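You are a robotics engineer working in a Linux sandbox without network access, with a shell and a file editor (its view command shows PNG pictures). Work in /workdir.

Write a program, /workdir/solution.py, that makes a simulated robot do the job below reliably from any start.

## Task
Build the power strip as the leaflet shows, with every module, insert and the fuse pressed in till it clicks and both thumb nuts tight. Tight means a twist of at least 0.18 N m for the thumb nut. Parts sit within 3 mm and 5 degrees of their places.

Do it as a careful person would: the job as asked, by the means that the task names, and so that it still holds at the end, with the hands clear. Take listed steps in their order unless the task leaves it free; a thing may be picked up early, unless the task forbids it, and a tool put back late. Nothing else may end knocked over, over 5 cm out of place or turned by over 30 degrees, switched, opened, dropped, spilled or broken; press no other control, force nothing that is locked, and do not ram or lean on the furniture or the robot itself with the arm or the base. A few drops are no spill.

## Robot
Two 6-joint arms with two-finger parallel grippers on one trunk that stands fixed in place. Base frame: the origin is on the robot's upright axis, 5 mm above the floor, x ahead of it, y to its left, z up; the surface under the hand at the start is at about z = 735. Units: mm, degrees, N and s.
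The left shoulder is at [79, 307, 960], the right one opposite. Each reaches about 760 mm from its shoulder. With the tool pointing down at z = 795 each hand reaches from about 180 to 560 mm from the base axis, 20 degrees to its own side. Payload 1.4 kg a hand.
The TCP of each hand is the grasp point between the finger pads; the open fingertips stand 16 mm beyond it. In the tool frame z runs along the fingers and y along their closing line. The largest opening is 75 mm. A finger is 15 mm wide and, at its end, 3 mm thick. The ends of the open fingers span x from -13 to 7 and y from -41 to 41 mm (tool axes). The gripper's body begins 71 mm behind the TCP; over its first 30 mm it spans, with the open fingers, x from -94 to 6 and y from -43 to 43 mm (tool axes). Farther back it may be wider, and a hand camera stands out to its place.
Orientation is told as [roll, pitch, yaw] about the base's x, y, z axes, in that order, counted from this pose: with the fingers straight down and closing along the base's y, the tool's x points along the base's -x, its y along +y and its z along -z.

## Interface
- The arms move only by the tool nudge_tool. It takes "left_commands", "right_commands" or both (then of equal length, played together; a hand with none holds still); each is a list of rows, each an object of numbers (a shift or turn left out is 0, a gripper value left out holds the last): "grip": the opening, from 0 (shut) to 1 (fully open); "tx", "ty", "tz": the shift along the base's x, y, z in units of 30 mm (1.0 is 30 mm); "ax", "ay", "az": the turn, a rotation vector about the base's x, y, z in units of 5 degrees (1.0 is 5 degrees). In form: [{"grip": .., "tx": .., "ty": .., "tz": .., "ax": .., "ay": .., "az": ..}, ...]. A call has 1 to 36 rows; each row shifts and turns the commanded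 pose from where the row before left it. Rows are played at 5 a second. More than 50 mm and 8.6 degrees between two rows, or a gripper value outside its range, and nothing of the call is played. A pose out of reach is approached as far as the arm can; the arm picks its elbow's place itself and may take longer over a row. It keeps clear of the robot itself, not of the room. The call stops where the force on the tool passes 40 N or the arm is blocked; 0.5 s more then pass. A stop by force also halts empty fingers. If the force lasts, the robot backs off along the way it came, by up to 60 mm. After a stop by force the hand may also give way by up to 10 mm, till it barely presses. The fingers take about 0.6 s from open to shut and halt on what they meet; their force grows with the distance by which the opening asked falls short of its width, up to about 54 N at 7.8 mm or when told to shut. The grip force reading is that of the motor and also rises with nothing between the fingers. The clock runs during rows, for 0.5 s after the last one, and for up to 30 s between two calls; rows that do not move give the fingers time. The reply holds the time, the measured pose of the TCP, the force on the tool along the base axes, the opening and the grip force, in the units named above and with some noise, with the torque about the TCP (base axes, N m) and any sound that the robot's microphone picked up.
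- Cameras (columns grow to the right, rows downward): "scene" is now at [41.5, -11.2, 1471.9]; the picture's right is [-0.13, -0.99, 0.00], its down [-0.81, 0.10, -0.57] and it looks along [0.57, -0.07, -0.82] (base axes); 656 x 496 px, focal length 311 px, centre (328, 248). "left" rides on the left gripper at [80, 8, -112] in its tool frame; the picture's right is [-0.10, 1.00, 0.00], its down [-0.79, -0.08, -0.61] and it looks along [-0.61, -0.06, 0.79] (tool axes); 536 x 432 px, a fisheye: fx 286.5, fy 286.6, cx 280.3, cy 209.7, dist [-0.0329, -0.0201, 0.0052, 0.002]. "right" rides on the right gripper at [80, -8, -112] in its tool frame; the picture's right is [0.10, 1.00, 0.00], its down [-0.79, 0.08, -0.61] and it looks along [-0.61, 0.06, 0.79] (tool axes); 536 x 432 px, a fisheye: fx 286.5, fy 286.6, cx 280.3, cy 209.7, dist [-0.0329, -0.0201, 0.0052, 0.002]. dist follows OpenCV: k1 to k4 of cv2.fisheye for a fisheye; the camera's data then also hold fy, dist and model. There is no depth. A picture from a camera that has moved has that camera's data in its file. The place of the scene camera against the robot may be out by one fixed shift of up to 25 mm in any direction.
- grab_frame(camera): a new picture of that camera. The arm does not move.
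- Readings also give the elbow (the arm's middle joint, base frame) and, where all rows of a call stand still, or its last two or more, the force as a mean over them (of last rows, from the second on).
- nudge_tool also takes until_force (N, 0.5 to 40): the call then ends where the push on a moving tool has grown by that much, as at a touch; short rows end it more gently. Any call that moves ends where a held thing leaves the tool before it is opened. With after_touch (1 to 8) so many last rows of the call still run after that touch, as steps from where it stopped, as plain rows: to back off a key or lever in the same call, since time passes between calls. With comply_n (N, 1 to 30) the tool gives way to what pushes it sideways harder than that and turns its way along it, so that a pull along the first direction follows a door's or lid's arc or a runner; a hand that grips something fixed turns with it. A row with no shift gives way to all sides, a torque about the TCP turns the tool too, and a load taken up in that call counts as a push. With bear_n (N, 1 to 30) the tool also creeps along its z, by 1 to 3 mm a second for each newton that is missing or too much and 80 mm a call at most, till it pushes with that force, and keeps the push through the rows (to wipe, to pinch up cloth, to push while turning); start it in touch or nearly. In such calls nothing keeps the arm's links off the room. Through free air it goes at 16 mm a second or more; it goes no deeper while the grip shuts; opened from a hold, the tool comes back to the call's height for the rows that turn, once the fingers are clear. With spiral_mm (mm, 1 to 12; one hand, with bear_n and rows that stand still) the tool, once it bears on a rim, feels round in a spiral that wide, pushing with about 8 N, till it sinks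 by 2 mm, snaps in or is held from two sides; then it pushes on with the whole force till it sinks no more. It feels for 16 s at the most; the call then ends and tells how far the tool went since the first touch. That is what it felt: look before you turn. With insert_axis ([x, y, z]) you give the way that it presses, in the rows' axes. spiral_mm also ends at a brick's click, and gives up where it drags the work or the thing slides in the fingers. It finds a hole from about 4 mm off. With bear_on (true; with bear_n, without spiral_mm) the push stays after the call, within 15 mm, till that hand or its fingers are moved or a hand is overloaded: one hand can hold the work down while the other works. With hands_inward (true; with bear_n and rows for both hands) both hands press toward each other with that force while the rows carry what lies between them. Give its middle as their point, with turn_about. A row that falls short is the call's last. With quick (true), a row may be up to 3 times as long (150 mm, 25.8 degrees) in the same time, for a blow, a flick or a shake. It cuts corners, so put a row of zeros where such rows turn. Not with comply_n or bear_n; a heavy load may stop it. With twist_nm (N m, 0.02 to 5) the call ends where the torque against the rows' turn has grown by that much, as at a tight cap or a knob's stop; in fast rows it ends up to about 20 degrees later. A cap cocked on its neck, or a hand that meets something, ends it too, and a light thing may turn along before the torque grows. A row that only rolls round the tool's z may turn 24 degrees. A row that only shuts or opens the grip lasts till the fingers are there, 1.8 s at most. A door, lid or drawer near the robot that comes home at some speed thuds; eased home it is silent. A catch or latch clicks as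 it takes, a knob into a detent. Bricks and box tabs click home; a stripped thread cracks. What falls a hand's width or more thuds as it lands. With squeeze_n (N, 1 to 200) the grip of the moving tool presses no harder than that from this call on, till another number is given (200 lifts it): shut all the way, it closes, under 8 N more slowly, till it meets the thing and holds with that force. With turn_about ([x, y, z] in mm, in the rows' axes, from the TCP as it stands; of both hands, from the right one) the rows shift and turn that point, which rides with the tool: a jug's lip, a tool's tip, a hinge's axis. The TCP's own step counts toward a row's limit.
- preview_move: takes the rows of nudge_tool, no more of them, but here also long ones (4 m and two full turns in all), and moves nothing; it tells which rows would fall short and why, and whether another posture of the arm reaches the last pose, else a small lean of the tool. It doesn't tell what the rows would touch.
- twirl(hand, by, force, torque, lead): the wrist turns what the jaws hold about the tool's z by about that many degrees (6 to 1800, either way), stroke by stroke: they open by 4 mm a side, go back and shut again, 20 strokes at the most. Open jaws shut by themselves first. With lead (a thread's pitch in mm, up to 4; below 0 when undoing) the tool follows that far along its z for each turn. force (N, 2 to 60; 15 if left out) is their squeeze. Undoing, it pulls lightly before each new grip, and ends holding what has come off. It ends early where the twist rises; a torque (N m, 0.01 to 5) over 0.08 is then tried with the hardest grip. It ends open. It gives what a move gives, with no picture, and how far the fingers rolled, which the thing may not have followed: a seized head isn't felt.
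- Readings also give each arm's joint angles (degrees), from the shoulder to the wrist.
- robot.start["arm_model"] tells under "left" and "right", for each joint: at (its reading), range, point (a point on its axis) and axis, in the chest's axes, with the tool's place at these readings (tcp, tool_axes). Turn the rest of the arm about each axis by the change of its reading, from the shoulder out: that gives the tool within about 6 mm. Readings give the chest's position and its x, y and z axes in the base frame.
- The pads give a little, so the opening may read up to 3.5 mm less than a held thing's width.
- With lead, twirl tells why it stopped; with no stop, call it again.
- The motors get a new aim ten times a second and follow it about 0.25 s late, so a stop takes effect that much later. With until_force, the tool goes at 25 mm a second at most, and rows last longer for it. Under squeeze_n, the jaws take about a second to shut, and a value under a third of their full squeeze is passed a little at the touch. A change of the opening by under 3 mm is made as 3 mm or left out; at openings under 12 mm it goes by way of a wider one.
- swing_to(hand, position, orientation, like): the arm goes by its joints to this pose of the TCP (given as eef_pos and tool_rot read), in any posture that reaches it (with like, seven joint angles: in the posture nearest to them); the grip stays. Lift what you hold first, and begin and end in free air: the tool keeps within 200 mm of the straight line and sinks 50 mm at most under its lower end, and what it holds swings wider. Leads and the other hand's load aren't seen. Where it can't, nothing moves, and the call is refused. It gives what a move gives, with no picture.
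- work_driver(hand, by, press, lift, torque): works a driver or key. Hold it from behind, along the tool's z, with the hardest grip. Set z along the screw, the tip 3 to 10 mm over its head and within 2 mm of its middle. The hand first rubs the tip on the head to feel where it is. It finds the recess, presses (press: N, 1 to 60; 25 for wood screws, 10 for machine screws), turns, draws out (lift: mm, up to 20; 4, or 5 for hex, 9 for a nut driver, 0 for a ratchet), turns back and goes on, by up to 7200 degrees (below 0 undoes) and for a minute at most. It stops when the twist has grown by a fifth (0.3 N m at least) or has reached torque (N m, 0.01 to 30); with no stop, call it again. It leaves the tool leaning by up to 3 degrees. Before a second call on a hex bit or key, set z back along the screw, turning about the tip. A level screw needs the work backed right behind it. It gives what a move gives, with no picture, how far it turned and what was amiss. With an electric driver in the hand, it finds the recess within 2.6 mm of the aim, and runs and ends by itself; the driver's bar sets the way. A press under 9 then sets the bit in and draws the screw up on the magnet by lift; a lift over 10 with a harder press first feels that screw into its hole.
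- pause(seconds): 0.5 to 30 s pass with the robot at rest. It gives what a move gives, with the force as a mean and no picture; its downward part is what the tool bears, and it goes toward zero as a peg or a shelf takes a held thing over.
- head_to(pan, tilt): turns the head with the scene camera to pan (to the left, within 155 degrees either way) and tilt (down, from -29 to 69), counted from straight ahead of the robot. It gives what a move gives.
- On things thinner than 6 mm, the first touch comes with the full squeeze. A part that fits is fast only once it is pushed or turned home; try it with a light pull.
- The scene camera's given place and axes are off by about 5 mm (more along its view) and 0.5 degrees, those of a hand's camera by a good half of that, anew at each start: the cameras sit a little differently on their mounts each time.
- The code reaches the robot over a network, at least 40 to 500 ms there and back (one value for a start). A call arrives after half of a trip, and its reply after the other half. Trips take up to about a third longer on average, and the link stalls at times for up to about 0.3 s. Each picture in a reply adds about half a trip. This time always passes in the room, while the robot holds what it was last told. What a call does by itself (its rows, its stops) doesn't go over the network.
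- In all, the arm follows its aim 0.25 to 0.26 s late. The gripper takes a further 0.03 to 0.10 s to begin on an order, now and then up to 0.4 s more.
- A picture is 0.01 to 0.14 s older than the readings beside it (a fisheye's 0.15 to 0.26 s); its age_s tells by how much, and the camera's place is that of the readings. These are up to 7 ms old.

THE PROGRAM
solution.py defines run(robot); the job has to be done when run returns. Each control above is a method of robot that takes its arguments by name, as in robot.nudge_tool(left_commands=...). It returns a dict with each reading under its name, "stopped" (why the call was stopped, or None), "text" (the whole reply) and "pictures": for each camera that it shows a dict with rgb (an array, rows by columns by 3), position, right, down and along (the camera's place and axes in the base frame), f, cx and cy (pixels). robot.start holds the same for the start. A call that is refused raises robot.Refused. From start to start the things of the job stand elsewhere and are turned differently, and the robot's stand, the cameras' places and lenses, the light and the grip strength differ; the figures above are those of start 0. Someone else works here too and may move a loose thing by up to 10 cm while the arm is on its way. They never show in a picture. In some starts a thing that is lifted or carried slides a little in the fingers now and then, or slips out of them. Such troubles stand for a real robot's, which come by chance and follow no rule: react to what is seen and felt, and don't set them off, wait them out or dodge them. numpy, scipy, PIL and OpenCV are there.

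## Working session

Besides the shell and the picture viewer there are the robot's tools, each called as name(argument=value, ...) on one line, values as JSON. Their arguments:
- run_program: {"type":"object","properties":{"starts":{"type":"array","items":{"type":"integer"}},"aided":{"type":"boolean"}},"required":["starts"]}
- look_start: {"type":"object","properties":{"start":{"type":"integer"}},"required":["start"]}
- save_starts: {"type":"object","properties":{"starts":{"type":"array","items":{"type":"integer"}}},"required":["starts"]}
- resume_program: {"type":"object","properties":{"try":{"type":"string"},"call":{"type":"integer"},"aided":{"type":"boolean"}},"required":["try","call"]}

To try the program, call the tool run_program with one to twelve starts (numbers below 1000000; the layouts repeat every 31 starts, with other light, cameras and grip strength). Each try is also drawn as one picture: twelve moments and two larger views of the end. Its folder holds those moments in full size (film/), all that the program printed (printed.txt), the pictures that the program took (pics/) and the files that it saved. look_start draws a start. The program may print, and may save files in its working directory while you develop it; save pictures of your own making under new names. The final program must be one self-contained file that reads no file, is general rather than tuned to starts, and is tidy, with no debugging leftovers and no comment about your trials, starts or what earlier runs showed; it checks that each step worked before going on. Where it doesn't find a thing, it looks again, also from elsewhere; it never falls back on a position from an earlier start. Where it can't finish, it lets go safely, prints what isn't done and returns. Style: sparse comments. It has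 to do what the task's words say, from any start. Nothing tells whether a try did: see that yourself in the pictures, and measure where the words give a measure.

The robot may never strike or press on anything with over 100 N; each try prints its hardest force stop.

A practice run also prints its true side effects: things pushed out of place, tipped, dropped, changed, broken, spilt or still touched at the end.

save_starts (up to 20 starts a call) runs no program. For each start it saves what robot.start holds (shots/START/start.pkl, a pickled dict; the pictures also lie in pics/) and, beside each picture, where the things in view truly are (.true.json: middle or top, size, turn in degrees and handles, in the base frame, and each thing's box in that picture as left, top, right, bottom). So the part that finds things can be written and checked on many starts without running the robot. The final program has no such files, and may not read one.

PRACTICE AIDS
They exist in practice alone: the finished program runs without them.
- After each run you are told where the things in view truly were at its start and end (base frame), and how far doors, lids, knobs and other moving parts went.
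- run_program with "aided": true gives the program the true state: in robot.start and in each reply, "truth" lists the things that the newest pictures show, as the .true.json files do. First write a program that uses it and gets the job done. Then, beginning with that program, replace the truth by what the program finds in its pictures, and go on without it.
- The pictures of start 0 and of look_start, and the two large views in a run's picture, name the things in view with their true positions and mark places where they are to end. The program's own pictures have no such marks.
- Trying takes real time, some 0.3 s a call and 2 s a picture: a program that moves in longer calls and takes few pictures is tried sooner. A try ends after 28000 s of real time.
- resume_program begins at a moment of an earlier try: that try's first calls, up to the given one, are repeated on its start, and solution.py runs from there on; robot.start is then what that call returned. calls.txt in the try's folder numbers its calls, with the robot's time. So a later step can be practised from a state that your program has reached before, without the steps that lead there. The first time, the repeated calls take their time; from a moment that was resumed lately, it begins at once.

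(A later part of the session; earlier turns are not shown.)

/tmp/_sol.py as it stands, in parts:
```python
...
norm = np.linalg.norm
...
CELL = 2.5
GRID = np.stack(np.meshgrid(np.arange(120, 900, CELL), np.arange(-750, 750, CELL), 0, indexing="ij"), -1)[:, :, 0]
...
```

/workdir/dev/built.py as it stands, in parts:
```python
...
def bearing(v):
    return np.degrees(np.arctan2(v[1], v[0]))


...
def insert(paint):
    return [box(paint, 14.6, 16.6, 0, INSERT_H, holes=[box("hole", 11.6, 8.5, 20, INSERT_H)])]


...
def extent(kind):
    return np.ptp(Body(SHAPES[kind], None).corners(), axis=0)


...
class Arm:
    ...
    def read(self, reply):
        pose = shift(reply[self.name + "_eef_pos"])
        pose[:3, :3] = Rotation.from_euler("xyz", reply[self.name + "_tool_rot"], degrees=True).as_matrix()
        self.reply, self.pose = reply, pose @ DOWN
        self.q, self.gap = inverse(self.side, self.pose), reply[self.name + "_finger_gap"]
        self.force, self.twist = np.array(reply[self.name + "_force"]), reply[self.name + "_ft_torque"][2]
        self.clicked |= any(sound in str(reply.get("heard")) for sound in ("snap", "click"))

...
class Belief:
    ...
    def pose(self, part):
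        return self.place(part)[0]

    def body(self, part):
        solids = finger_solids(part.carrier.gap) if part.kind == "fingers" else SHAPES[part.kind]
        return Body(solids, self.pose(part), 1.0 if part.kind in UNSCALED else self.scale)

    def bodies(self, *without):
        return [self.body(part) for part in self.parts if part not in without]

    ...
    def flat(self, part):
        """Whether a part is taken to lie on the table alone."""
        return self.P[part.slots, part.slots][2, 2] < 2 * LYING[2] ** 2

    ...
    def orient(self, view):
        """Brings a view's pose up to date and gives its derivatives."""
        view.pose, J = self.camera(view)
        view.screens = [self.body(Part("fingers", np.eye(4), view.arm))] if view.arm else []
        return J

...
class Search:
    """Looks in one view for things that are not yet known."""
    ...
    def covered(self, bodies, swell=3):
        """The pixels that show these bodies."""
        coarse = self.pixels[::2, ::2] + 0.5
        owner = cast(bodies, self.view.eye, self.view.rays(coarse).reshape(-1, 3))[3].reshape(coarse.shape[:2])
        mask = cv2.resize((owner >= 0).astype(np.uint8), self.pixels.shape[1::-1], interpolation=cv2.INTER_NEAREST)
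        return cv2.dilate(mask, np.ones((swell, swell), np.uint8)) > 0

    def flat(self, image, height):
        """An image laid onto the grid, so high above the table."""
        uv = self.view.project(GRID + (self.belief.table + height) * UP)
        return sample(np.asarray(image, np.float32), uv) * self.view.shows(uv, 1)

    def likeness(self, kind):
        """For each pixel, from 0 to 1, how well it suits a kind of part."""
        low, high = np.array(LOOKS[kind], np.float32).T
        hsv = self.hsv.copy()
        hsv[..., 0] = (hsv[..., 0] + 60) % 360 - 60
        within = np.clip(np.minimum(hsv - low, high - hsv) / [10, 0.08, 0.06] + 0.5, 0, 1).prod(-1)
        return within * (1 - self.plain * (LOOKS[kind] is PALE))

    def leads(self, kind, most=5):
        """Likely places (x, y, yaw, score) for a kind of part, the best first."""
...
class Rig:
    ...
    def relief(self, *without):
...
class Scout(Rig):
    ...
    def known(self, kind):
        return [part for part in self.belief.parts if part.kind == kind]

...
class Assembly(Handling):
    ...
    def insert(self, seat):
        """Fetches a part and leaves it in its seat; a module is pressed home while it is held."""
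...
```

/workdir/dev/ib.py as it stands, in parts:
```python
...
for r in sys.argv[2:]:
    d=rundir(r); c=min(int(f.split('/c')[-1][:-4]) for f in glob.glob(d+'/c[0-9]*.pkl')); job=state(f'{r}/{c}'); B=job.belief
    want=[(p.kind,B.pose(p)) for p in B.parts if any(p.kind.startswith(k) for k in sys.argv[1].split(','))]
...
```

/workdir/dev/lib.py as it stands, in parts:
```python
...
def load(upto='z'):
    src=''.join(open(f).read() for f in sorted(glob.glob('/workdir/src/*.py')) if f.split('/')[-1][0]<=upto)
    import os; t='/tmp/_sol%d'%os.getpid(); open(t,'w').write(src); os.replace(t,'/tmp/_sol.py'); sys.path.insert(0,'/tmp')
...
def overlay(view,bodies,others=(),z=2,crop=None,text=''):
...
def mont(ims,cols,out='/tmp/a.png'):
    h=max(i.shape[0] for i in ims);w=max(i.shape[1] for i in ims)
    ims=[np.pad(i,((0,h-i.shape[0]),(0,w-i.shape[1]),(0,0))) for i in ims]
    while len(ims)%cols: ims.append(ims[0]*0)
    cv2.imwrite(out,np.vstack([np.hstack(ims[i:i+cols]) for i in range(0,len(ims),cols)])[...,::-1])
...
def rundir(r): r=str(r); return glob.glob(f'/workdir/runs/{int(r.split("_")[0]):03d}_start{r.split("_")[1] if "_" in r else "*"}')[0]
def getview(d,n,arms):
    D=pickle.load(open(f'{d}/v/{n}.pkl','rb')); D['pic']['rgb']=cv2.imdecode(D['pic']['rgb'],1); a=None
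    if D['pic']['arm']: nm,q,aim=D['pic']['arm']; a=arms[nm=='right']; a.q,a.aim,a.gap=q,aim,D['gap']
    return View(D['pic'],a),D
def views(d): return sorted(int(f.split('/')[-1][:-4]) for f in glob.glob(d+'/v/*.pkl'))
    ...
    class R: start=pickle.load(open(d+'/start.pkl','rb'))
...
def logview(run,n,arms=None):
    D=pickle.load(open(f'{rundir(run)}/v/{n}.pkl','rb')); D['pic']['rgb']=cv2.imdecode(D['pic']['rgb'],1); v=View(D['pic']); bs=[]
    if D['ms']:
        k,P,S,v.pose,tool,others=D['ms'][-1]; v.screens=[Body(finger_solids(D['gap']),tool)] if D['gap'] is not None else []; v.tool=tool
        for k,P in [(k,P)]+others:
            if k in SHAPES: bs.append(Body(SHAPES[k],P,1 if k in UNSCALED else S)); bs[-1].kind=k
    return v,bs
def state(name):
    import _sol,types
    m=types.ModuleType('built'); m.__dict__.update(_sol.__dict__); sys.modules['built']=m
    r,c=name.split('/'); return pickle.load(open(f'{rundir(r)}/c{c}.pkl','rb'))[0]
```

```bash
cd /workdir && python3 dev/lg.py 072_254 | tail -22 | cut -c1-300; ls runs/072_start254/*.pkl runs/072_start250/*.pkl; cat src/h_plan.py
```

```text
322 take fuse left at [295 153 738] w 16.5 lean 51 -> -30 [467 114 762] final 8.9 s1[-.7 0 -.4] gap 15.6 [-.6 -.6 -.1] @333 fus .73 23 [.1 .3 -.9] s1[-.5 -.2 -.1] 337L[-1.2 -1 17.6] F7[-.5 -.4 16.5] 341L[.7 -.7 16.5] F7[-.4 .3 4.8] 346 gauge (0) .3 346 admit (1) 0 346 fingertips (0) .2 left 0 @348 f
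== 357 fuse 1393s
359 take blue insert left at [436 353 740] w 15.7 lean 0 -> 0 [356 301 740] stage 17.7 s1[-.4 -.1 -.2] gap 15 [-.4 -.1 .2] s1[.3 -.3 0]
375 take blue insert right at [357 301 740] w 15.7 lean 48 -> -41.9 [448 -100 763] final 11.9 s2[.3 .2 .4] gap 15 [-.6 -.2 -.1] s2[.1 -1.1 -1.3] 392L[-.5 .2 6.3] 396 gauge (0) .1 396 admit (1) 0 396 fingertips (0) .1 right 0 402L[1.2 -.5 2.4] F7[1.5 -.6 1.6] F10[.5 -1.4 1.1] *snap* F13[1.8 -.1 0] 40
== 407 blue insert 1603s
411 take yellow insert right at [409 220 740] w 15.7 lean 48 -> -42.1 [445 -122 763] final 11.5 @415 cha .64 330 s2[.8 .3 -.2] gap 15 [0 -1.3 .3] s2[-.7 -.2 .8] 428L[-.6 -.4 6.8] 432 gauge (0) 4.9 432 admit (1) 4.9 432 fingertips (0) .5 right 0 438L[1 -.7 2.2] F7[1.9 -.3 1.6] F10[1.4 -.8 1.6] F13[1 
== 444 yellow insert 1778s 444 fingertips (0) inf left 0 444 fingertips (0) inf left 0
TROUBLE 444 no hand can reach the cover 444 recover 451 fingertips (0) inf left 0 451 fingertips (0) inf left 0
TROUBLE 451 no hand can reach the cover 451 recover 453 fingertips (0) inf left 0 453 fingertips (0) inf left 0
TROUBLE 453 no hand can reach the cover 453 recover 455 fingertips (0) inf left 0 455 fingertips (0) inf left 0
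TROUBLE 455 no hand can reach the cover 455 recover 457 fingertips (0) inf left 0 457 fingertips (0) inf left 0
TROUBLE 457 no hand can reach the cover 457 recover 459 fingertips (0) inf left 0 459 fingertips (0) inf left 0
TROUBLE 459 no hand can reach the cover 459 recover 461 fingertips (0) inf left 0 461 fingertips (0) inf left 0
TROUBLE 461 no hand can reach the cover
Traceback (most recent call last):
File "/workdir/dev/built.py", line 2431, in whole if not seat.done: job.persist(job.install,seat,ATTEMPTS); checkpoint(job,seat.kind)
File "/workdir/dev/built.py", line 2068, in persist step(seat)
File "/workdir/dev/built.py", line 2080, in install self.insert(seat)
File "/workdir/dev/built.py", line 2147, in insert part, target = self.fetch(seat.kind, goals, MOST_FORCE if else seat.push)
File "/workdir/dev/built.py", line 1898, in fetch self.draw_near(part)
File "/workdir/dev/built.py", line 1967, in draw_near raise Trouble(f"no hand can reach the {part.kind}") built.Trouble: no hand can reach the cover 
== 461 end 1855s 461 recover END 463 1858s undone [cover nut nut]
runs/072_start250/c101.pkl
runs/072_start250/c346.pkl
runs/072_start250/moves.pkl
runs/072_start250/start.pkl
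runs/072_start254/c105.pkl
runs/072_start254/c126.pkl
runs/072_start254/c153.pkl
runs/072_start254/c172.pkl
runs/072_start254/c211.pkl
runs/072_start254/c254.pkl
runs/072_start254/c277.pkl
runs/072_start254/c302.pkl
runs/072_start254/c357.pkl
runs/072_start254/c407.pkl
runs/072_start254/c444.pkl
runs/072_start254/c461.pkl
runs/072_start254/c84.pkl
runs/072_start254/moves.pkl
runs/072_start254/start.pkl
# ---------------------------------------------------------------- planning of grasps and regrasps

HOVER = 45.0        # height from which a hand looks and comes straight down
SPARE = 16.0        # by how much the open fingers are wider than what they take
PEEP = 30.0         # the least opening through which a hand's camera looks
BITE = 4.5          # how far the fingertips reach past the point that they hold
MOST_FORCE = 28.0
GRIP_HEIGHT = {"end block": 22, "blue insert": 21, "yellow insert": 21, "fuse": 26.5, "nut": 9.5, "cover": 10}


def grasps(kind, scale):
    """Tool poses in the part's frame, with the width between the fingers and a cost for holding it badly."""
    size, height = extent(kind) * scale, GRIP_HEIGHT.get(kind, 28.3) * scale
    pads, tips = [(0, 16 - BITE, 0), (3.5, 12.5, 0.6), (-2.5, 12.5, 0.6)], [(5, 14, 1.5), (-4, 14, 1.5)]
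    if size[1] > 30:
        pads, tips = pads[:1], [(0, 22, 1.5), (7, 24, 3), (-6, 24, 3)]
    ways = [(shift(0, 0, height), size[1], 0, pads), (shift(0, 0, size[2] / 2) @ turn(0, 90), size[2], 2, pads + tips)]
    if kind == "cover":
        ways = [(shift(x, 0, height), size[1], 0, [*pads, (0, 15, 1)]) for x in np.linspace(-1, 1, 5) * (STUD_X * scale - 76)]
    elif kind not in ROUND:
        ways.append((shift(0, 0, height) @ turn(2, 90), size[0], 0.5, pads))
        ways += [(shift(0, 0, height - 4) @ turn(2, 90 * i), size[1 - i], 0.5, tips) for i in (0, 1)]
    found = [(frame @ turn(2, flip) @ turn(1, tilt) @ DOWN @ shift(-x, 0, -z), width, cost + extra)
             for frame, width, cost, spots in ways for x, z, extra in spots for flip in (0, 180) for tilt in range(-180, 180, 6)]
    holds, widths, costs = (np.array(column) for column in zip(*found))
    blind = (kind == "cover") & (holds[:, 0, 3] * holds[:, 1, 1] > -55)     # the camera has neither end near it
    return holds, widths, costs + 6 * blind


def hand_points():
    """Points on the hand's skin for shut fingers; for each, which way it moves as they open."""
    points = []
    for z in (16, 13, 9, 5, 0, -5, -11, -18, -26, -34, -42, -50, -63):
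        back, thick = np.interp(z, (-50, -33, 16), (-94, -54, -6)), np.interp(z, (-50, -9, 16), (30, 7, 2.5))
        for side in (-1, 1):
            points += [(x, side * (thick + SPARE / 2), z, side) for x in np.linspace(back, 7, 3 + int((7 - back) / 25))]
            points += [(x, side * y, z, side) for x in (back, 7) for y in (0, thick / 2 + SPARE / 4)]
    points += [(x, y, -63, 0) for x in (-94, -60, -26, 7) for y in (-40, -13, 13, 40)]
    points += [(x, y, z, 0) for x, z in ((86, -106), (99, -120), (86, -134), (45, -118)) for y in (-20, 20)]
    points += [(-44 + r * np.cos(a), r * np.sin(a), z, 0) for r, z in ((45, -90), (32, -125), (50, -166), (45, -210))
               for a in np.arange(8) * np.pi / 4]
    return np.array(points)


HAND = hand_points()


def skin(tools, widths):
    points = HAND[:, :3] @ tools[:, :3, :3].transpose(0, 2, 1) + tools[:, None, :3, 3]
    return points + (np.reshape(widths, (-1, 1)) / 2 * HAND[:, 3])[..., None] * tools[:, None, :3, 1]


def off_trunk(points):
    """How far a set of points keeps off the beam and the arms' bases."""
    x, y, z = np.moveaxis(points, -1, 0)
    beam, base = norm(np.maximum([x - 150, np.abs(y) - 408], 0), axis=0), np.hypot(x - 60, np.abs(y) - 300) - 63
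    return np.minimum(np.maximum(beam, z - 895), np.maximum(base, z - 1050)).min(-1)


class Relief:
    """The heights of all that stands on the table, swollen by several margins."""
    CORNER, CELLS, CELL, MARGINS = np.array([-100, -900]), (550, 900), 2.0, (1, 4, 8, 14)
    BARE, VOID, CLUTTER = -99, -20, 48

    def __init__(self, table, ground, lumps):
        """The ground holds heights on the grid. Each lump is a set of points whose hull reaches down to the table."""
        warp = np.c_[np.eye(2) * CELL, (GRID[0, 0, :2] - self.CORNER)[::-1]] / self.CELL
        ground = cv2.warpAffine(ground, warp, self.CELLS[::-1], flags=cv2.INTER_NEAREST, borderValue=self.VOID)
        self.table, heights = table, np.zeros(self.CELLS, np.float32)
        beam = np.array([(x, y, 890) for x in (-100, 146) for y in (-405, 405)])
        bases = [shoulder(side) + 60 * turn(2, np.arange(0, 360, 30))[:, :3, 0] + 90 * UP for side in (-1, 1)]
        for lump in sorted([beam, *bases, *lumps], key=lambda points: points[:, 2].max()):
            hull = cv2.convexHull(((lump[:, :2] - self.CORNER) / self.CELL * 16)[:, ::-1].astype(np.int32))
            cv2.fillConvexPoly(heights, hull, float(lump[:, 2].max()), shift=4)
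        heights = np.maximum(heights, ground + np.float32(table))
        discs = [cv2.getStructuringElement(cv2.MORPH_ELLIPSE, (int(m / self.CELL) * 2 + 1,) * 2) for m in self.MARGINS]
        self.maps = np.stack([cv2.dilate(heights, disc) + m for disc, m in zip(discs, self.MARGINS)], -1)
        self.room = cv2.distanceTransform((heights < table + self.BARE + 1).astype(np.uint8), cv2.DIST_L2, 5) * self.CELL

    def cell(self, points):
        index = np.clip(np.round((points[..., :2] - self.CORNER) / self.CELL).astype(int), 0, np.array(self.CELLS) - 1)
        return index[..., 0], index[..., 1]

    def clearance(self, tools, points):
        """How high a set of points that rides with the tool stays over everything, at each tool pose."""
        points = points @ tools[:, :3, :3].transpose(0, 2, 1) + tools[:, None, :3, 3]
        return (points[..., 2] - np.maximum(self.maps[self.cell(points)][..., -1], self.table + 30)).min(1)

    def crowding(self, tools, widths):
        """A cost for how near the hand comes to things at each tool pose; infinite where it would touch."""
        points = skin(tools, widths)
        broken, tip = (points[..., 2:] < self.maps[self.cell(points)]).sum(-1), HAND[:, 2] > -30
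        over = points[..., 2] - self.table
        cost = np.array([0, 0.05, 0.3, 1.2, np.inf])[broken[:, tip].max(1)]
        cost += np.array([0, 0.7, 3, np.inf, np.inf])[broken[:, ~tip].max(1)]
        return cost + pinch(over[:, tip].min(1), 1.2, 3) / 3 + pinch(over[:, ~tip].min(1), 5, 15)


def alike(tools, tool):
    """Which of some tool poses are turned much as another."""
    return np.einsum("...ab,ab->...", tools[..., :3, :3], tool[:3, :3]) > 2.97


def pinch(room, least, ample):
    """A cost that grows as some room shrinks from ample to the least that will do."""
    return np.where(room < least, np.inf, 3 * np.clip((ample - room) / (ample - least), 0, 1) ** 2)


def swung(channel, stud, pull):
    """The channel's pose when the stud at this x has been pulled so far towards the robot, about the other stud."""
    spin = np.degrees(pull / 2 / stud) * -np.sign(channel[0, 1])
    return channel @ shift(-stud, 0, 0) @ turn(2, spin) @ shift(stud, 0, 0)


@dataclass
class Move:
    arm: Arm
    grasp: np.ndarray    # the tool's pose in the part's frame
    width: float
    skew: float
    target: np.ndarray   # where the part goes
    final: bool
    cost: float


class Planner:
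    def __init__(self, belief, arms, relief):
        self.belief, self.arms, self.relief = belief, arms, relief

    def effort(self, arm, tools, widths, force=0.0):
        """A cost for working at each tool pose, coming from above and pressing down; infinite where it can't be."""
        q, above = (inverse(arm.side, raised(tools, height)) for height in (0, HOVER))
        lean = np.degrees(np.arccos(np.clip(-tools[:, 2, 2], -1, 1)))
        cost = (lean / 45) ** 2 + (q[:, 4] / 70) ** 2 + (q[:, 5] / 200) ** 2 + pinch(q[:, 2], 0, 70)
        cost += pinch(room_of(q), 1, 12) / 2 + pinch(room_of(above), -1, 4) / 3
        widths = np.broadcast_to(widths, len(cost))
        for i in np.array_split(np.flatnonzero(cost < np.inf), 1 + len(cost) // 2000):
            cost[i] += self.relief.crowding(tools[i], widths[i])
            i = i[cost[i] < np.inf]
            read = self.belief.readings(arm, q[i], rounds=2)
            cost[i] += pinch(room_of(read), 2.5, 12) / 2 + pinch(room_of(read + above[i] - q[i]), -2, 4) / 3
            cost[i] += pinch(off_trunk(skin(frames(arm.side, read)[-1], np.maximum(widths[i], PEEP - SPARE))) - arm.berth, 0, 12)
            if force:   # fitting a part wants a steep view and an arm that isn't stretched
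                cost[i] += pinch(room_of(read + strain(arm.side, q[i], 12 * UP, -force * UP)), -1, 4)
                cost[i] += pinch(-tools[i, 2, :3] @ unit([-0.56, 0, 1]), -0.1, 0.95) * 1.5 + pinch(read[:, 2], 24, 55)
                cost[i] *= 1.4
        return cost

    def chart(self, poses, holds, widths, force=0.0):
        """The effort for each pose of a part, each arm and each grasp."""
        costs = np.full((len(poses), len(self.arms), len(holds)), np.inf, np.float32)
        ups = np.array(poses)[:, 2, :3]
        slopes = np.abs(ups @ holds[:, :3, 1].T)
        i, j = np.nonzero((slopes < 0.6) & (ups @ holds[:, :3, 2].T < -0.42))
        for k, arm in enumerate(self.arms):
            costs[i, k, j] = self.effort(arm, np.array(poses)[i] @ holds[j], widths[j], force)
        return costs + 3 * pinch(-slopes, -0.6, -0.1)[:, None].astype(np.float32)

    def first_move(self, part, goals, force, banned):
        """The first of the moves that best take a part to a goal, by way of free spots if need be.

        Each goal is a pose with a cost."""
        kind, scale, pose = part.kind, self.belief.scale, self.belief.pose(part)
        holds, widths, flaws = grasps(kind, scale)
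        targets = np.concatenate([goal @ twins(kind) for goal, _ in goals])
        to_go, finals = np.repeat([cost for _, cost in goals], len(twins(kind))), len(targets)
        places, toll = self.chart(targets, holds, widths, force), flaws + 5
        if places.min() == np.inf:
            raise Trouble(f"no hand can bring the {kind} to its place")

        def best(skew=0):
            """With a skew the fingers close askew. That, like any hold on a leaning part, only does for moving it as it lies."""
            rough = bool(skew) or part.fallen and not self.belief.flat(part)
            askew = moved(pose, np.r_[0, 0, 0, skew * UP], middle_of(kind, scale, pose))
            spins = inv(pose) @ askew @ twins(kind)[:None if kind in ROUND else 1]
            picks = self.chart(pose @ spins, holds, widths + abs(skew) / 3)
            for arm, tool in banned:
                picks[:, self.arms.index(arm)] += 8 * alike(pose @ spins[:, None] @ holds, tool)
            barred = (np.arange(len(targets)) < finals) | (targets[:, 2, 2] - pose[2, 2] > 0.5)
            onward = places + np.where(barred & rough, np.inf, to_go)[:, None, None]
            total = picks + toll + onward.min(0) + abs(skew) / 2
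            spin, arm, hold = np.unravel_index(total.argmin(), total.shape)
            target = onward[:, arm, hold].argmin()
            return Move(self.arms[arm], spins[spin] @ holds[hold], widths[hold] + abs(skew) / 3, abs(skew),
                        targets[target] @ inv(spins[spin]), target < finals, total.min())

        moves = [best()]
        if moves[0].cost > 11:
            lean = angle(pose[2, :3], UP)
            ways = [rest for rest in rests(kind, scale)
                    if lean > 135 or min(angle(rest[2, :3], up) for up in (UP, pose[2, :3])) < 45]
            stages, risk = self.stages(kind, ways)
            staged = self.chart(stages, holds, widths)
            targets, places, to_go = np.r_[targets, stages], np.r_[places, staged], np.r_[to_go, np.full(len(stages), np.inf)]
            for _ in range(4):
                left = (staged + toll + (places + to_go[:, None, None]).min(0)).min((1, 2)).reshape(-1, len(YAWS))
                free = (kind in ROUND) & (np.abs(stages[::len(YAWS), 2, 2:3]) > 0.9)
                to_go[finals:] = np.where(free, left.min(1, keepdims=True), left).ravel() + risk
            moves = [best(skew) for skew in (0, -12, 12, -24, 24)[:1 if kind == "cover" else None]]
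        return min(moves, key=lambda move: move.cost)

    def best_pull(self, channel):
        """Which stud to pull towards the robot, and how far, so that the bays come into easy reach where there is room."""
        scale, pulls = self.belief.scale, np.r_[0, 20:91:10]
        holds, widths, flaws = grasps("charger", scale)
        bays = shift(np.outer(np.linspace(-STUD_X, STUD_X, 8), [scale, 0, 0]) + FLOOR * UP)
        sides = np.array([(x * scale, y * scale, 0) for x in range(-184, 185, 4) for y in (-38, 38)])
        options = []
        for stud in (-STUD_X * scale, STUD_X * scale):
            poses = [swung(channel, stud, pull) for pull in pulls]
            efforts = [self.chart(pose @ bays, holds[flaws == 0], widths[flaws == 0], MOST_FORCE).min((1, 2)) for pose in poses]
            room = np.array([self.relief.room[self.relief.cell(apply(pose, sides))] for pose in poses])
            crowding = np.minimum(pinch(np.minimum.accumulate(room), 5, 28), 15)
            costs = np.clip(efforts, 1.5, 50).sum(1) + 2 * (crowding - crowding[0]).max(1) + pulls / 50 + 4 * (pulls > 0)
            options.append((costs.min(), stud, pulls[costs.argmin()]))
        return min(options)[1:]

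    def stages(self, kind, ways):
        """Poses in which a part can be left at some well spread free spots, and a cost for each."""
        places = np.array(list(itertools.product(range(200, 640, 10), range(-450, 450, 10))), float)
        merit = 3 * np.minimum(self.relief.room[self.relief.cell(places)], 60) - 0.1 * norm(places - [380, 0], axis=1)
        spots, apart = [], np.full(len(places), 150.0)
        for _ in range(12):
            spots.append(places[(merit + apart).argmax()])
            apart = np.minimum(apart, norm(places - spots[-1], axis=1))
        stages = np.concatenate([shift(*spot, self.belief.table) @ YAWS @ rest for rest in ways for spot in spots])
        length, width, height = extent(kind) * self.belief.scale
        spine = np.array([(x, 0, height / 2, 1) for x in np.linspace(-1, 1, 9) * (length - width) / 2])
        room = self.relief.room[self.relief.cell(spine @ stages.transpose(0, 2, 1))].min(1) - np.hypot(width, height) / 2
        return stages, pinch(room, 6, 45) + (kind == "fuse") * stages[:, 2, 2] * 4
```

```bash
cd /workdir && export OMP_NUM_THREADS=1 && cat > /tmp/t12.py <<'EOF'
import sys; sys.path.insert(0,'/workdir/dev')
from lib import *
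j=state('72_254/444'); B=j.belief
for p in B.parts: print(p.kind, np.round(B.pose(p)[:3,3]), round(bearing(B.pose(p)[:3,0])), getattr(p.carrier,'kind',None))
print(B.scale,B.table)
c=j.known('cover')[0]; R=j.relief(c)
h=np.clip(R.maps[...,0]-B.table,-100,150); im=cv2.applyColorMap(((h+100)).astype('uint8'),cv2.COLORMAP_JET)[...,::-1]
im=im[::-1,::-1]
v,bs=logview('72_254',9)
d=rundir('72_254'); v,D=getview(d,451,j.arms); B.orient(v)
mont([im,overlay(v,[B.body(c)],z=1.3)],2)
EOF
python3 /tmp/t12.py; python3 dev/lg.py 072_254 | head -3 | cut -c1-700; cat dev/ov.py | head -30
```

```text
channel [456.   2. 733.] -95 None
leaflet [602.  22. 733.] -90 None
end block [470. 154. 739.] -95 channel
yellow insert [ 445. -122.  758.] -95 channel
nut [338. 222. 733.] 0 None
end block [ 443. -151.  739.] -95 channel
cover [626. -13. 733.] 90 None
blue insert [ 447. -101.  758.] -95 channel
fuse module [466. 114. 739.] 85 channel
red module [458.  24. 739.] -95 channel
fuse [466. 114. 754.] 70 channel
white module [462.  69. 739.] 85 channel
charger [450. -66. 739.] 85 channel
nut [ 259. -127.  733.] 2 None
white module [454. -21. 739.] -95 channel
data module [ 446. -112.  739.] -95 channel
0.9451288183234409 732.9813179135039
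 @6 cha .94 164 [-8.7 .5 6.1] @6 lea .88 180 [3.9 1.9 -13] @9 cha .78 657 [-15.2 -3.1 3.1] @12 cha .91 1097 [1.6 -3.1 2] @18 cha .97 433 [-2.9 -.8 1.6] @33 cha .95 766 [-18.3 14.2 9.1] 56 seek cover @66 cov .64 34 66 seek fuse 68 seek white 72 seek white 74 seek data survey table 734 scale 948 missing []
== 84 survey 480s
84 take fuse left at [238 -39.2 734] w 42.7 lean -12 -> -11.8 [467 115 739] final 8.7 s1[.3 -1 -.6] gap 41.7 [-.4 -1.3 0] s2[.9 -.3 -1.6] 98L[-.4 -1.2 10.1] F10[-.4 -.3 3.8] F13[-.2 -.1 2.6] *snap* F16[.3 -.5 -.7] 105 admit (0) 0
# ov.py RUN_S z x0,y0,x1,y1|- call[r] ... 
import sys; sys.path.insert(0,'/workdir/dev')
from lib import *
ims=[]; z=float(sys.argv[2]); c=None if sys.argv[3]=='-' else tuple(map(int,sys.argv[3].split(',')))
for n in sys.argv[4:]:
    r=sys.argv[1]
    if '/' in n: r,n=n.split('/')
    v,bs=logview(r,int(n.rstrip('r'))); ims.append(overlay(v,[] if n[-1]=='r' else bs,z=z,crop=c,text=n))
mont(ims,max(1,min(len(ims),1650//ims[0].shape[1])))
```

View /tmp/a.png

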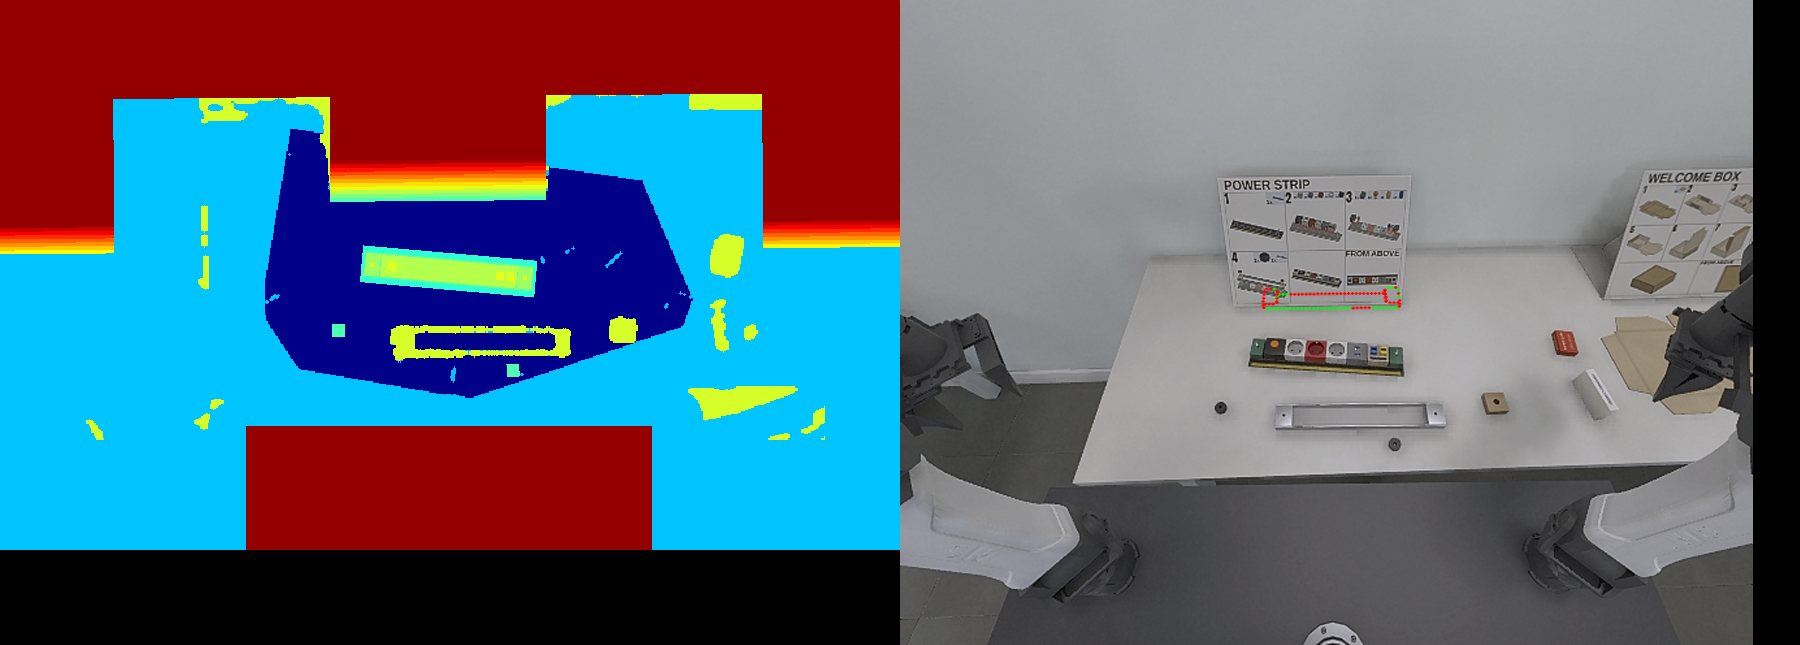

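```bash
cd /workdir && export OMP_NUM_THREADS=1 && grep -n "cover" runs/072_start254/ident.txt | head -40 | cut -c1-200; grep -n -A12 "^56 seek" runs/072_start254/log.txt | cut -c1-150; ls runs/072_start254/v | sort -n | tr '\n' ' ' | cut -c1-400
```

```text
2:59 cover 0.16 0.16 0.00 n86 rest0 [598.3 -12.8 745.3] None
3:59 cover 0.15 0.27 0.00 n114 rest0 [588.3 -7.6 745.3] None
4:59 cover 0.10 0.40 0.00 n258 rest0 [450.5 89.7 745.3] None
5:59 cover 0.10 0.16 0.00 n183 rest0 [491.1 47.5 745.3] None
6:59 cover 0.00 0.27 0.00 n114 rest0 [588.3 -7.6 745.3] None
13:64 cover 0.26 0.32 0.00 n20 rest0 [499.7 -190.6 745.0] None
14:64 cover 0.23 0.18 0.00 n47 rest0 [378.8 -243.1 745.0] None
15:64 cover 0.22 0.19 0.00 n234 rest0 [494.2 -89.9 745.0] None
16:64 cover 0.21 0.24 0.00 n91 rest0 [299.4 -195.3 745.0] None
17:64 cover 0.16 0.66 0.05 n28 rest0 [304.1 -102.2 745.0] None
18:64 cover 0.00 0.41 0.00 n67 rest0 [627.0 -25.9 745.0] None
27:66 cover 0.22 0.27 0.00 n124 rest0 [588.1 -18.1 744.6] None
28:66 cover 0.20 0.80 -0.21 n42 rest0 [635.4 -22.6 744.6] None
29:66 cover 0.20 0.30 0.00 n119 rest0 [587.9 36.5 744.6] None
30:66 cover 0.18 0.67 0.74 n51 rest0 [626.7 -13.2 744.6] None
33:56 seek cover
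34-     see 59 channel 0.97 676 [-0.4 -0.7 -0.2] 
35-     see 59 end block 1.00 64 [-0.2 -0.1 0.3] 
36-     see 59 yellow insert 1.00 38 [-0.1 -0.1 0.1] 
37-     see 59 nut 1.00 29 [-0.0 0.0 0.0] 
38-     see 64 channel 0.94 673 [0.0 0.0 -0.0] 
39-     see 64 end block 0.92 67 [0.2 -0.2 0.4] 
40-     see 66 channel 0.95 612 [0.2 -0.6 0.0] 
41-     see 66 cover 0.64 34 [0.1 -0.0 -0.1] 
42-     see 66 blue insert 1.00 29 [-0.2 -0.1 0.3] 
43-66 seek fuse module
44-     see 68 channel 0.92 830 [0.2 -0.2 0.4] 
45-     see 68 fuse module 0.84 119 [0.0 -0.2 0.3] 
6.pkl 9.pkl 12.pkl 15.pkl 18.pkl 22.pkl 25.pkl 28.pkl 33.pkl 37.pkl 40.pkl 43.pkl 46.pkl 49.pkl 52.pkl 56.pkl 59.pkl 64.pkl 66.pkl 68.pkl 70.pkl 72.pkl 74.pkl 76.pkl 80.pkl 84.pkl 87.pkl 93.pkl 97.pkl 107.pkl 114.pkl 118.pkl 131.pkl 137.pkl 141.pkl 155.pkl 161.pkl 165.pkl 176.pkl 182.pkl 189.pkl 193.pkl 199.pkl 203.pkl 215.pkl 224.pkl 232.pkl 236.pkl 242.pkl 246.pkl 258.pkl 264.pkl 267.pkl 277.pkl
```

```bash
cd /workdir && export OMP_NUM_THREADS=1 && cat > /tmp/t13.py <<'EOF'
import sys,re; sys.path.insert(0,'/workdir/dev')
from lib import *
out=[]
for d in sorted(glob.glob('/workdir/runs/06[014]_start*')+glob.glob('/workdir/runs/07[12]_start*')):
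    r=d.split('/')[-1].replace('start',''); L=open(d+'/log.txt').read()
    n=int(re.search(r'^(\d+) seek cover',L,re.M)[1]); m=re.search(r'see (\d+) cover (\S+) (\d+)',L)
    c=min(int(f.split('/c')[-1][:-4]) for f in glob.glob(d+'/c[0-9]*.pkl'))
    j=state(f'{r}/{c}'); B=j.belief; cov=B.pose(j.known('cover')[0])[:2,3]
    if r=='072_254': cov=np.array([313,-63.])
    B.parts=B.parts[:2]
    v,D=getview(d,n,j.arms); S=Search(B,v); l=S.leads('cover',6); k=np.flatnonzero(norm(l[:,:2]-cov,axis=1)<60)
    nv=[x for x in views(d) if n<x<=int(m[1])]
    print(r,'views',len(nv),m[2],m[3],'rank',k[:1],np.round(l[:,3],2)) if not(len(k) and k[0]==0 and len(nv)==1) else 0
    out.append((r,n,c,cov))
    if r=='072_254': print(np.round(l,2)); mont([np.repeat((255*S.likeness('cover')).astype('uint8')[...,None],3,2),np.repeat((255*S.plain).astype('uint8')[...,None],3,2),v.rgb.astype('uint8')],3)
pickle.dump(out,open('/tmp/covers.pkl','wb')); print(len(out))
EOF
time python3 /tmp/t13.py
```

```text
060_166 views 2 0.86 195 rank [0] [0.52 0.29 0.27 0.23 0.22 0.22]
060_168 views 2 0.95 162 rank [0] [0.38 0.35 0.31 0.28 0.28 0.25]
060_172 views 2 0.82 135 rank [1] [0.35 0.33 0.29 0.27 0.27 0.25]
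061_186 views 7 0.77 164 rank [0] [0.52 0.31 0.3  0.27 0.24 0.23]
061_190 views 2 0.89 113 rank [1] [0.4  0.37 0.36 0.29 0.29 0.29]
064_194 views 3 0.69 86 rank [0] [0.45 0.36 0.29 0.28 0.27 0.25]
064_195 views 2 0.77 44 rank [0] [0.47 0.34 0.33 0.29 0.29 0.28]
064_204 views 2 0.70 92 rank [0] [0.43 0.37 0.32 0.29 0.27 0.25]
064_212 views 4 0.75 54 rank [0] [0.41 0.36 0.35 0.29 0.25 0.25]
064_218 views 2 0.73 68 rank [0] [0.39 0.39 0.34 0.34 0.33 0.33]
064_220 views 3 0.77 136 rank [2] [0.42 0.4  0.36 0.35 0.31 0.29]
064_221 views 2 0.92 114 rank [1] [0.37 0.36 0.35 0.32 0.31 0.31]
071_235 views 10 0.70 92 rank [0] [0.47 0.26 0.25 0.24 0.24 0.24]
071_236 views 1 0.96 68 rank [1] [0.37 0.34 0.34 0.34 0.3  0.29]
071_239 views 2 0.76 145 rank [0] [0.52 0.36 0.36 0.3  0.29 0.28]
071_242 views 2 0.80 80 rank [0] [0.45 0.39 0.39 0.37 0.36 0.35]
071_243 views 4 0.76 76 rank [0] [0.44 0.31 0.31 0.27 0.26 0.24]
071_245 views 2 0.76 94 rank [0] [0.54 0.37 0.33 0.31 0.23 0.21]
072_246 views 3 0.99 81 rank [0] [0.4  0.36 0.33 0.32 0.31 0.25]
072_249 views 8 0.68 73 rank [0] [0.47 0.42 0.36 0.32 0.28 0.27]
072_250 views 2 0.78 158 rank [0] [0.37 0.31 0.27 0.26 0.24 0.24]
072_254 views 3 0.64 34 rank [3] [0.35 0.33 0.32 0.29 0.27 0.26]
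[[ 570.    -27.5    90.      0.35]
 [ 602.5   -40.     93.      0.33]
 [ 567.5    52.5    90.      0.32]
 [ 277.5   -47.5    87.      0.29]
 [ 347.5   -75.     87.      0.27]
 [ 797.5  -395.     93.      0.26]]
072_255 views 2 0.87 76 rank [0] [0.43 0.32 0.32 0.3  0.23 0.22]
072_274 views 2 0.79 87 rank [1] [0.36 0.35 0.35 0.29 0.26 0.26]
60
real	0m39.436s
user	0m37.275s
sys	0m1.755s
```

View /tmp/a.png

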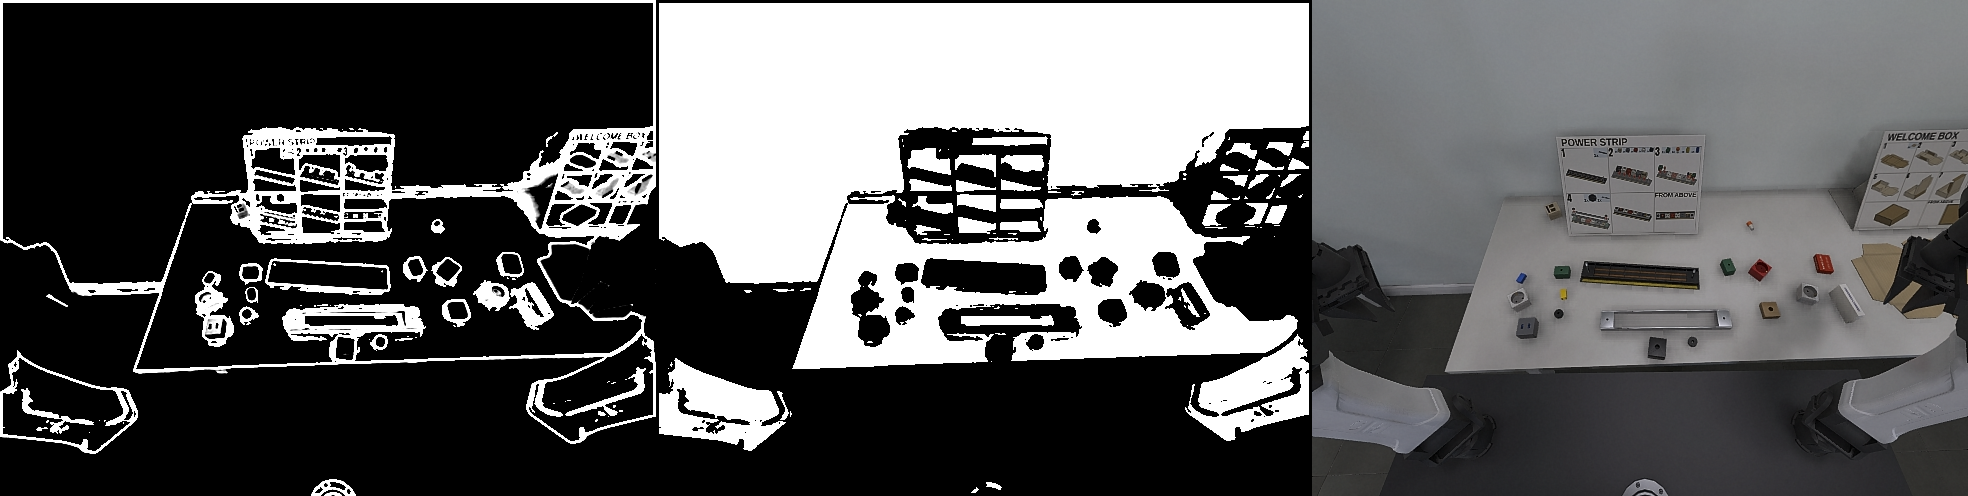

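```bash
cd /workdir && export OMP_NUM_THREADS=1 && cat dev/oc.py; python3 dev/oc.py 2>&1 | tail -1
```

```text
# oc.py RUN_S z size call[r] ... : crop around the last measured part
import sys; sys.path.insert(0,'/workdir/dev')
from lib import *
ims=[]; z=float(sys.argv[2]); c=int(sys.argv[3])
for n in sys.argv[4:]:
    r=sys.argv[1]
    if '/' in n: r,n=n.split('/')
    v,bs=logview(r,int(n.rstrip('r'))); m=v.project(apply(bs[0].pose,bs[0].corners())).mean(0); h,w=v.rgb.shape[:2]
    x0=int(np.clip(m[0]-c/2,0,w-c));y0=int(np.clip(m[1]-c/2,0,h-c))
    ims.append(overlay(v,[] if n[-1]=='r' else bs[:1],bs[1:],z=z,crop=(x0,y0,x0+c,y0+c),text=r+'/'+n))
mont(ims,max(1,min(len(ims),1650//ims[0].shape[1])))
IndexError: list index out of range
```

```bash
cd /workdir && export OMP_NUM_THREADS=1 && python3 dev/oc.py 72_250 2.4 170 128r 130r 132r 174r 128 130 132 174
```

```text
(no output)
```

View /tmp/a.png

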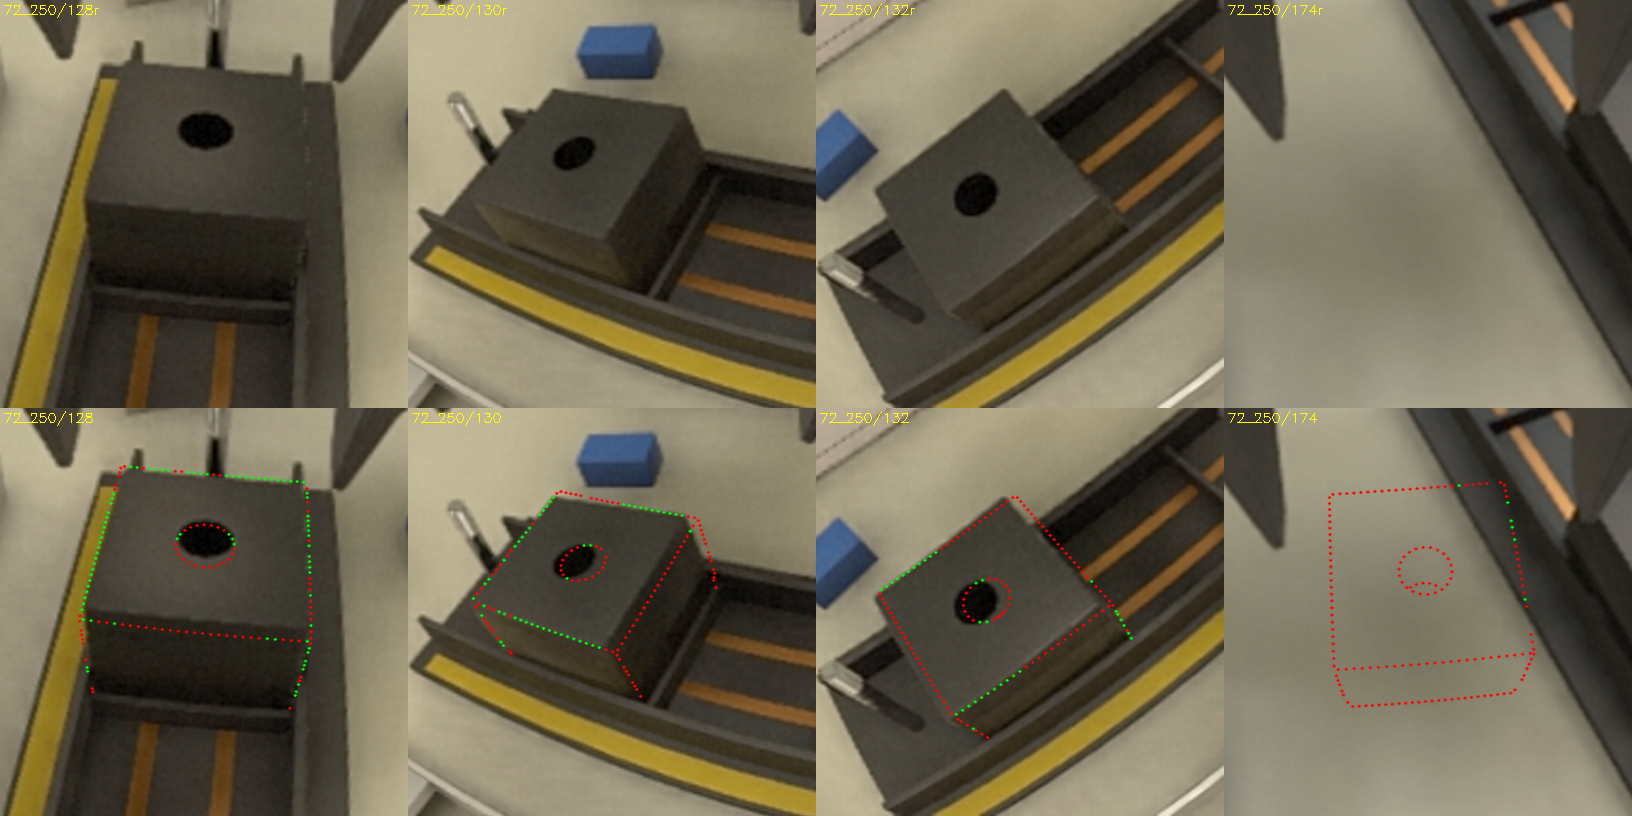

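```bash
cd /workdir && export OMP_NUM_THREADS=1 && python3 dev/lg.py 072_248 | awk '/== .* cover/{f=1} f' | cut -c1-520 | head -20; echo; grep TROUBLE runs/072_start{274,251,255}/log.txt | cut -c1-200
```

```text
== 883 cover 2867s
883 take nut right at [327 3.4 733] w 25.4 lean 0 -> 0 [490 -223 781] final 5.1 s1[-.9 .4 .2] gap 24.5 [-.3 -1.6 -.2] s2[-.3 -.7 .9] 897L[-1.6 1 14.4] F4[-2.6 -.8 14.2] 901L[-2.6 .7 14.6] F4[.2 .1 6.8] 906 gauge (0) 8 906 admit (1) 8 906 stroke (0) right 240 0 s1[-1.6 .9 -1.3] t8 s1[.2 -1.5 -.5] t2 s2[-2 2.7 1] t6 s1[1.2 .3 -.1] t5 s1[.4 -.9 .6] t7 s1[-.2 .7 1] t4 s1[.8 -.6 -.2] t5 s2[0 .2 -1.1] t5 s1[-.5 .6 -.5] t2 s1[.1 -1.3 .4] t2 s1[.8 -.3 -.8] t33 s1[.3 .1 1.3] 986 wring (5) True idle 5 now 44 turns 7.1
== 989 nut 3461s
989 take nut right at [344 -336 733] w 25.4 lean 42 -> 42 [542 104 781] final 10.6 @991 cha .70 221 [0 -1.1 0] s1[-.6 1.1 .6] gap 24 [-.2 1.3 0] s2[.5 0 .2] 1002L[1.1 -.6 13.9] F4[1 0 7.8] 1007 gauge (0) 6.9 1007 admit (1) 6.9 1007 stroke (0) left 60 16 s1[-.6 -.9 -.9] t6 s1[.4 .5 -.1] t12 s2[0 -.3 1] t0 s1[-.6 1.3 0] t6 s2[-.2 -.5 .9] t9 s1[1 .3 0] t9 s1[-.2 .2 -.8] t11 s1[.9 -.3 -.1] t6 s1[.9 .9 .5] t11 s1[-.6 .2 -.8] t4 s1[.1 .5 -1.4] t5 s1[.2 -.4 1.9] t2 s1[.1 .4 .7] t7 s1[-.1 .9 -.9] t8 s1[.7 -.1 .6] t7 s1[-.3
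TROUBLE 1170 the fingers don't get round the nut 1170 recover 1177 stroke (0) left 67.5 16 s2[-1.1 -.9 8.3]
TROUBLE 1183 the fingers don't get round the nut 1183 recover 1190 stroke (0) left 67.5 16 @1193 cha .88 862 [2.6 -.8 -.2] s2[-.7 -1 -.3] t7 s2[.6 1.1 -1.7] t7 s1[.5 .1 .1] t6 s1[.8 .8 .7] t7 s1[-.1 1.3 -1.4] t8 s1[.4 -.6 1.5] t1 s1[-1 1.4 -1.5] t6 s1[.2 .6 -.1] t3 s1[-.1 .2 -.4] t0 s1[1.6 -.5 1.6] t4 s1[-.7 .2 1] t4 s1[-.5 .1 0] t5 s2[.1 -.1 2.5] t7 s1[-.3 .8 -.4] t7 s2[-.4 -2.6 7.9]
TROUBLE 1287 the fingers don't get round the nut 1287 recover 1294 stroke (0) left 60 16 s2[1.4 -1.5 8.2]
TROUBLE 1300 the fingers don't get round the nut 1300 recover 1307 stroke (0) left 60 16 s2[1.1 -1.7 8.1]
TROUBLE 1313 the fingers don't get round the nut 1313 recover 1320 stroke (0) left 60 16 s2[.7 -1.7 3.1] t6 s1[-.4 1.4 -1.5] t7 s2[.8 .3 -.8] t8 s1[.2 0 .5] t8 s1[0 .9 -.7] t3 s1[.3 1 -.9] t7 s1[-.9 .4 .4] t21 s1[.3 .3 .6] 1376 wring (5) True idle 9 now 47 turns 6.9
== 1379 nut 5171s 1379 stroke (0) right 240 0 s1[-1.5 .3 .3] 1391 wring (6) True idle 5 now 40 turns 7.7
== 1394 end 5213s END 1396 5216s undone []

runs/072_start274/log.txt:TROUBLE 70 no hand can look at [765. 145. 756.]
runs/072_start274/log.txt:TROUBLE 76 no hand can look at [778. 155. 755.]
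runs/072_start274/log.txt:TROUBLE 391 the left arm stopped short: ["row 6 (row 6: the arm would meet the robot's body; short by 11.0 mm and 1.0 degrees)"]
runs/072_start274/log.txt:TROUBLE 561 the cover lies otherwise than planned
runs/072_start274/log.txt:TROUBLE 591 the nut isn't where it should be
runs/072_start274/log.txt:TROUBLE 689 the left arm stopped short: stopped in row 23 (left hand): the held thing left the tool; the commanded pose is now the measured one
runs/072_start251/log.txt:TROUBLE 65 no hand can look at [848. 362. 760.]
runs/072_start255/log.txt:TROUBLE 62 no hand can look at [815.  72. 759.]
runs/072_start255/log.txt:TROUBLE 754 the left arm stopped short: stopped in row 17 (left hand): the held thing left the tool; the commanded pose is now the measured one
```

```bash
cd /workdir && export OMP_NUM_THREADS=1 && cat > /tmp/t14.py <<'EOF'
import sys,re; sys.path.insert(0,'/workdir/dev')
from lib import *
import os
if not os.path.exists('/tmp/covim.pkl'):
    data=[]
    for r,n,c,cov in pickle.load(open('/tmp/covers.pkl','rb')):
        j=state(f'{r}/{c}'); B=j.belief; B.parts=B.parts[:2]
        v,D=getview(rundir(r),n,j.arms); S=Search(B,v)
        L,W,H=extent('cover')*B.scale; ims=[]
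        for sw in (5,13):
            free=S.usable&~S.covered(B.bodies(),sw); ims.append(S.flat(S.likeness('cover')*free,H/2))
        data.append((r,cov,L,W,ims,B.pose(B.parts[0])[:2,3]))
    pickle.dump(data,open('/tmp/covim.pkl','wb'))
data=pickle.load(open('/tmp/covim.pkl','rb'))
u,v=np.mgrid[-90:91,-90:91]*CELL
for sw,cin,cout,rin,rout in ((0,-20,0,4,16),(1,-20,0,4,16),(1,-16,4,10,22),(1,-14,6,12,24)):
    M=[]
    for r,cov,L,W,ims,mid in data:
        R=[]
        for a in np.radians(np.arange(54,127,3)):
            c,s=np.cos(a),np.sin(a); o=np.maximum(np.abs(c*u+s*v)-L/2,np.abs(c*v-s*u)-W/2-3)
            core,ring=(o<cout)&(o>cin),(o>rin)&(o<rout); R.append(cv2.filter2D(ims[sw],-1,core/core.sum()-ring/ring.sum()))
        R=np.max(R,0)/(1+(norm(GRID[...,:2]-mid,axis=-1)/400)**2); dd=norm((GRID[...,:2]-cov)*[2.5,1],axis=-1)
        pk=R==ndimage.maximum_filter(R,int(W/CELL)+4)
        M.append(R[dd<50].max()/R[(dd>=50)&pk].max())
    print(sw,cin,cout,rin,rout,np.round(np.sort(M)[[0,1,2,4,8,15,30]],2))
EOF
time python3 /tmp/t14.py
```

```text
0 -20 0 4 16 [0.65 0.67 0.69 0.81 0.96 1.13 1.26]
1 -20 0 4 16 [0.77 0.8  0.89 0.96 1.12 1.25 1.47]
1 -16 4 10 22 [1.08 1.19 1.26 1.32 1.42 1.73 2.17]
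1 -14 6 12 24 [1.19 1.27 1.32 1.36 1.42 1.7  2.25]
real	0m54.529s
user	0m54.108s
sys	0m0.445s
```

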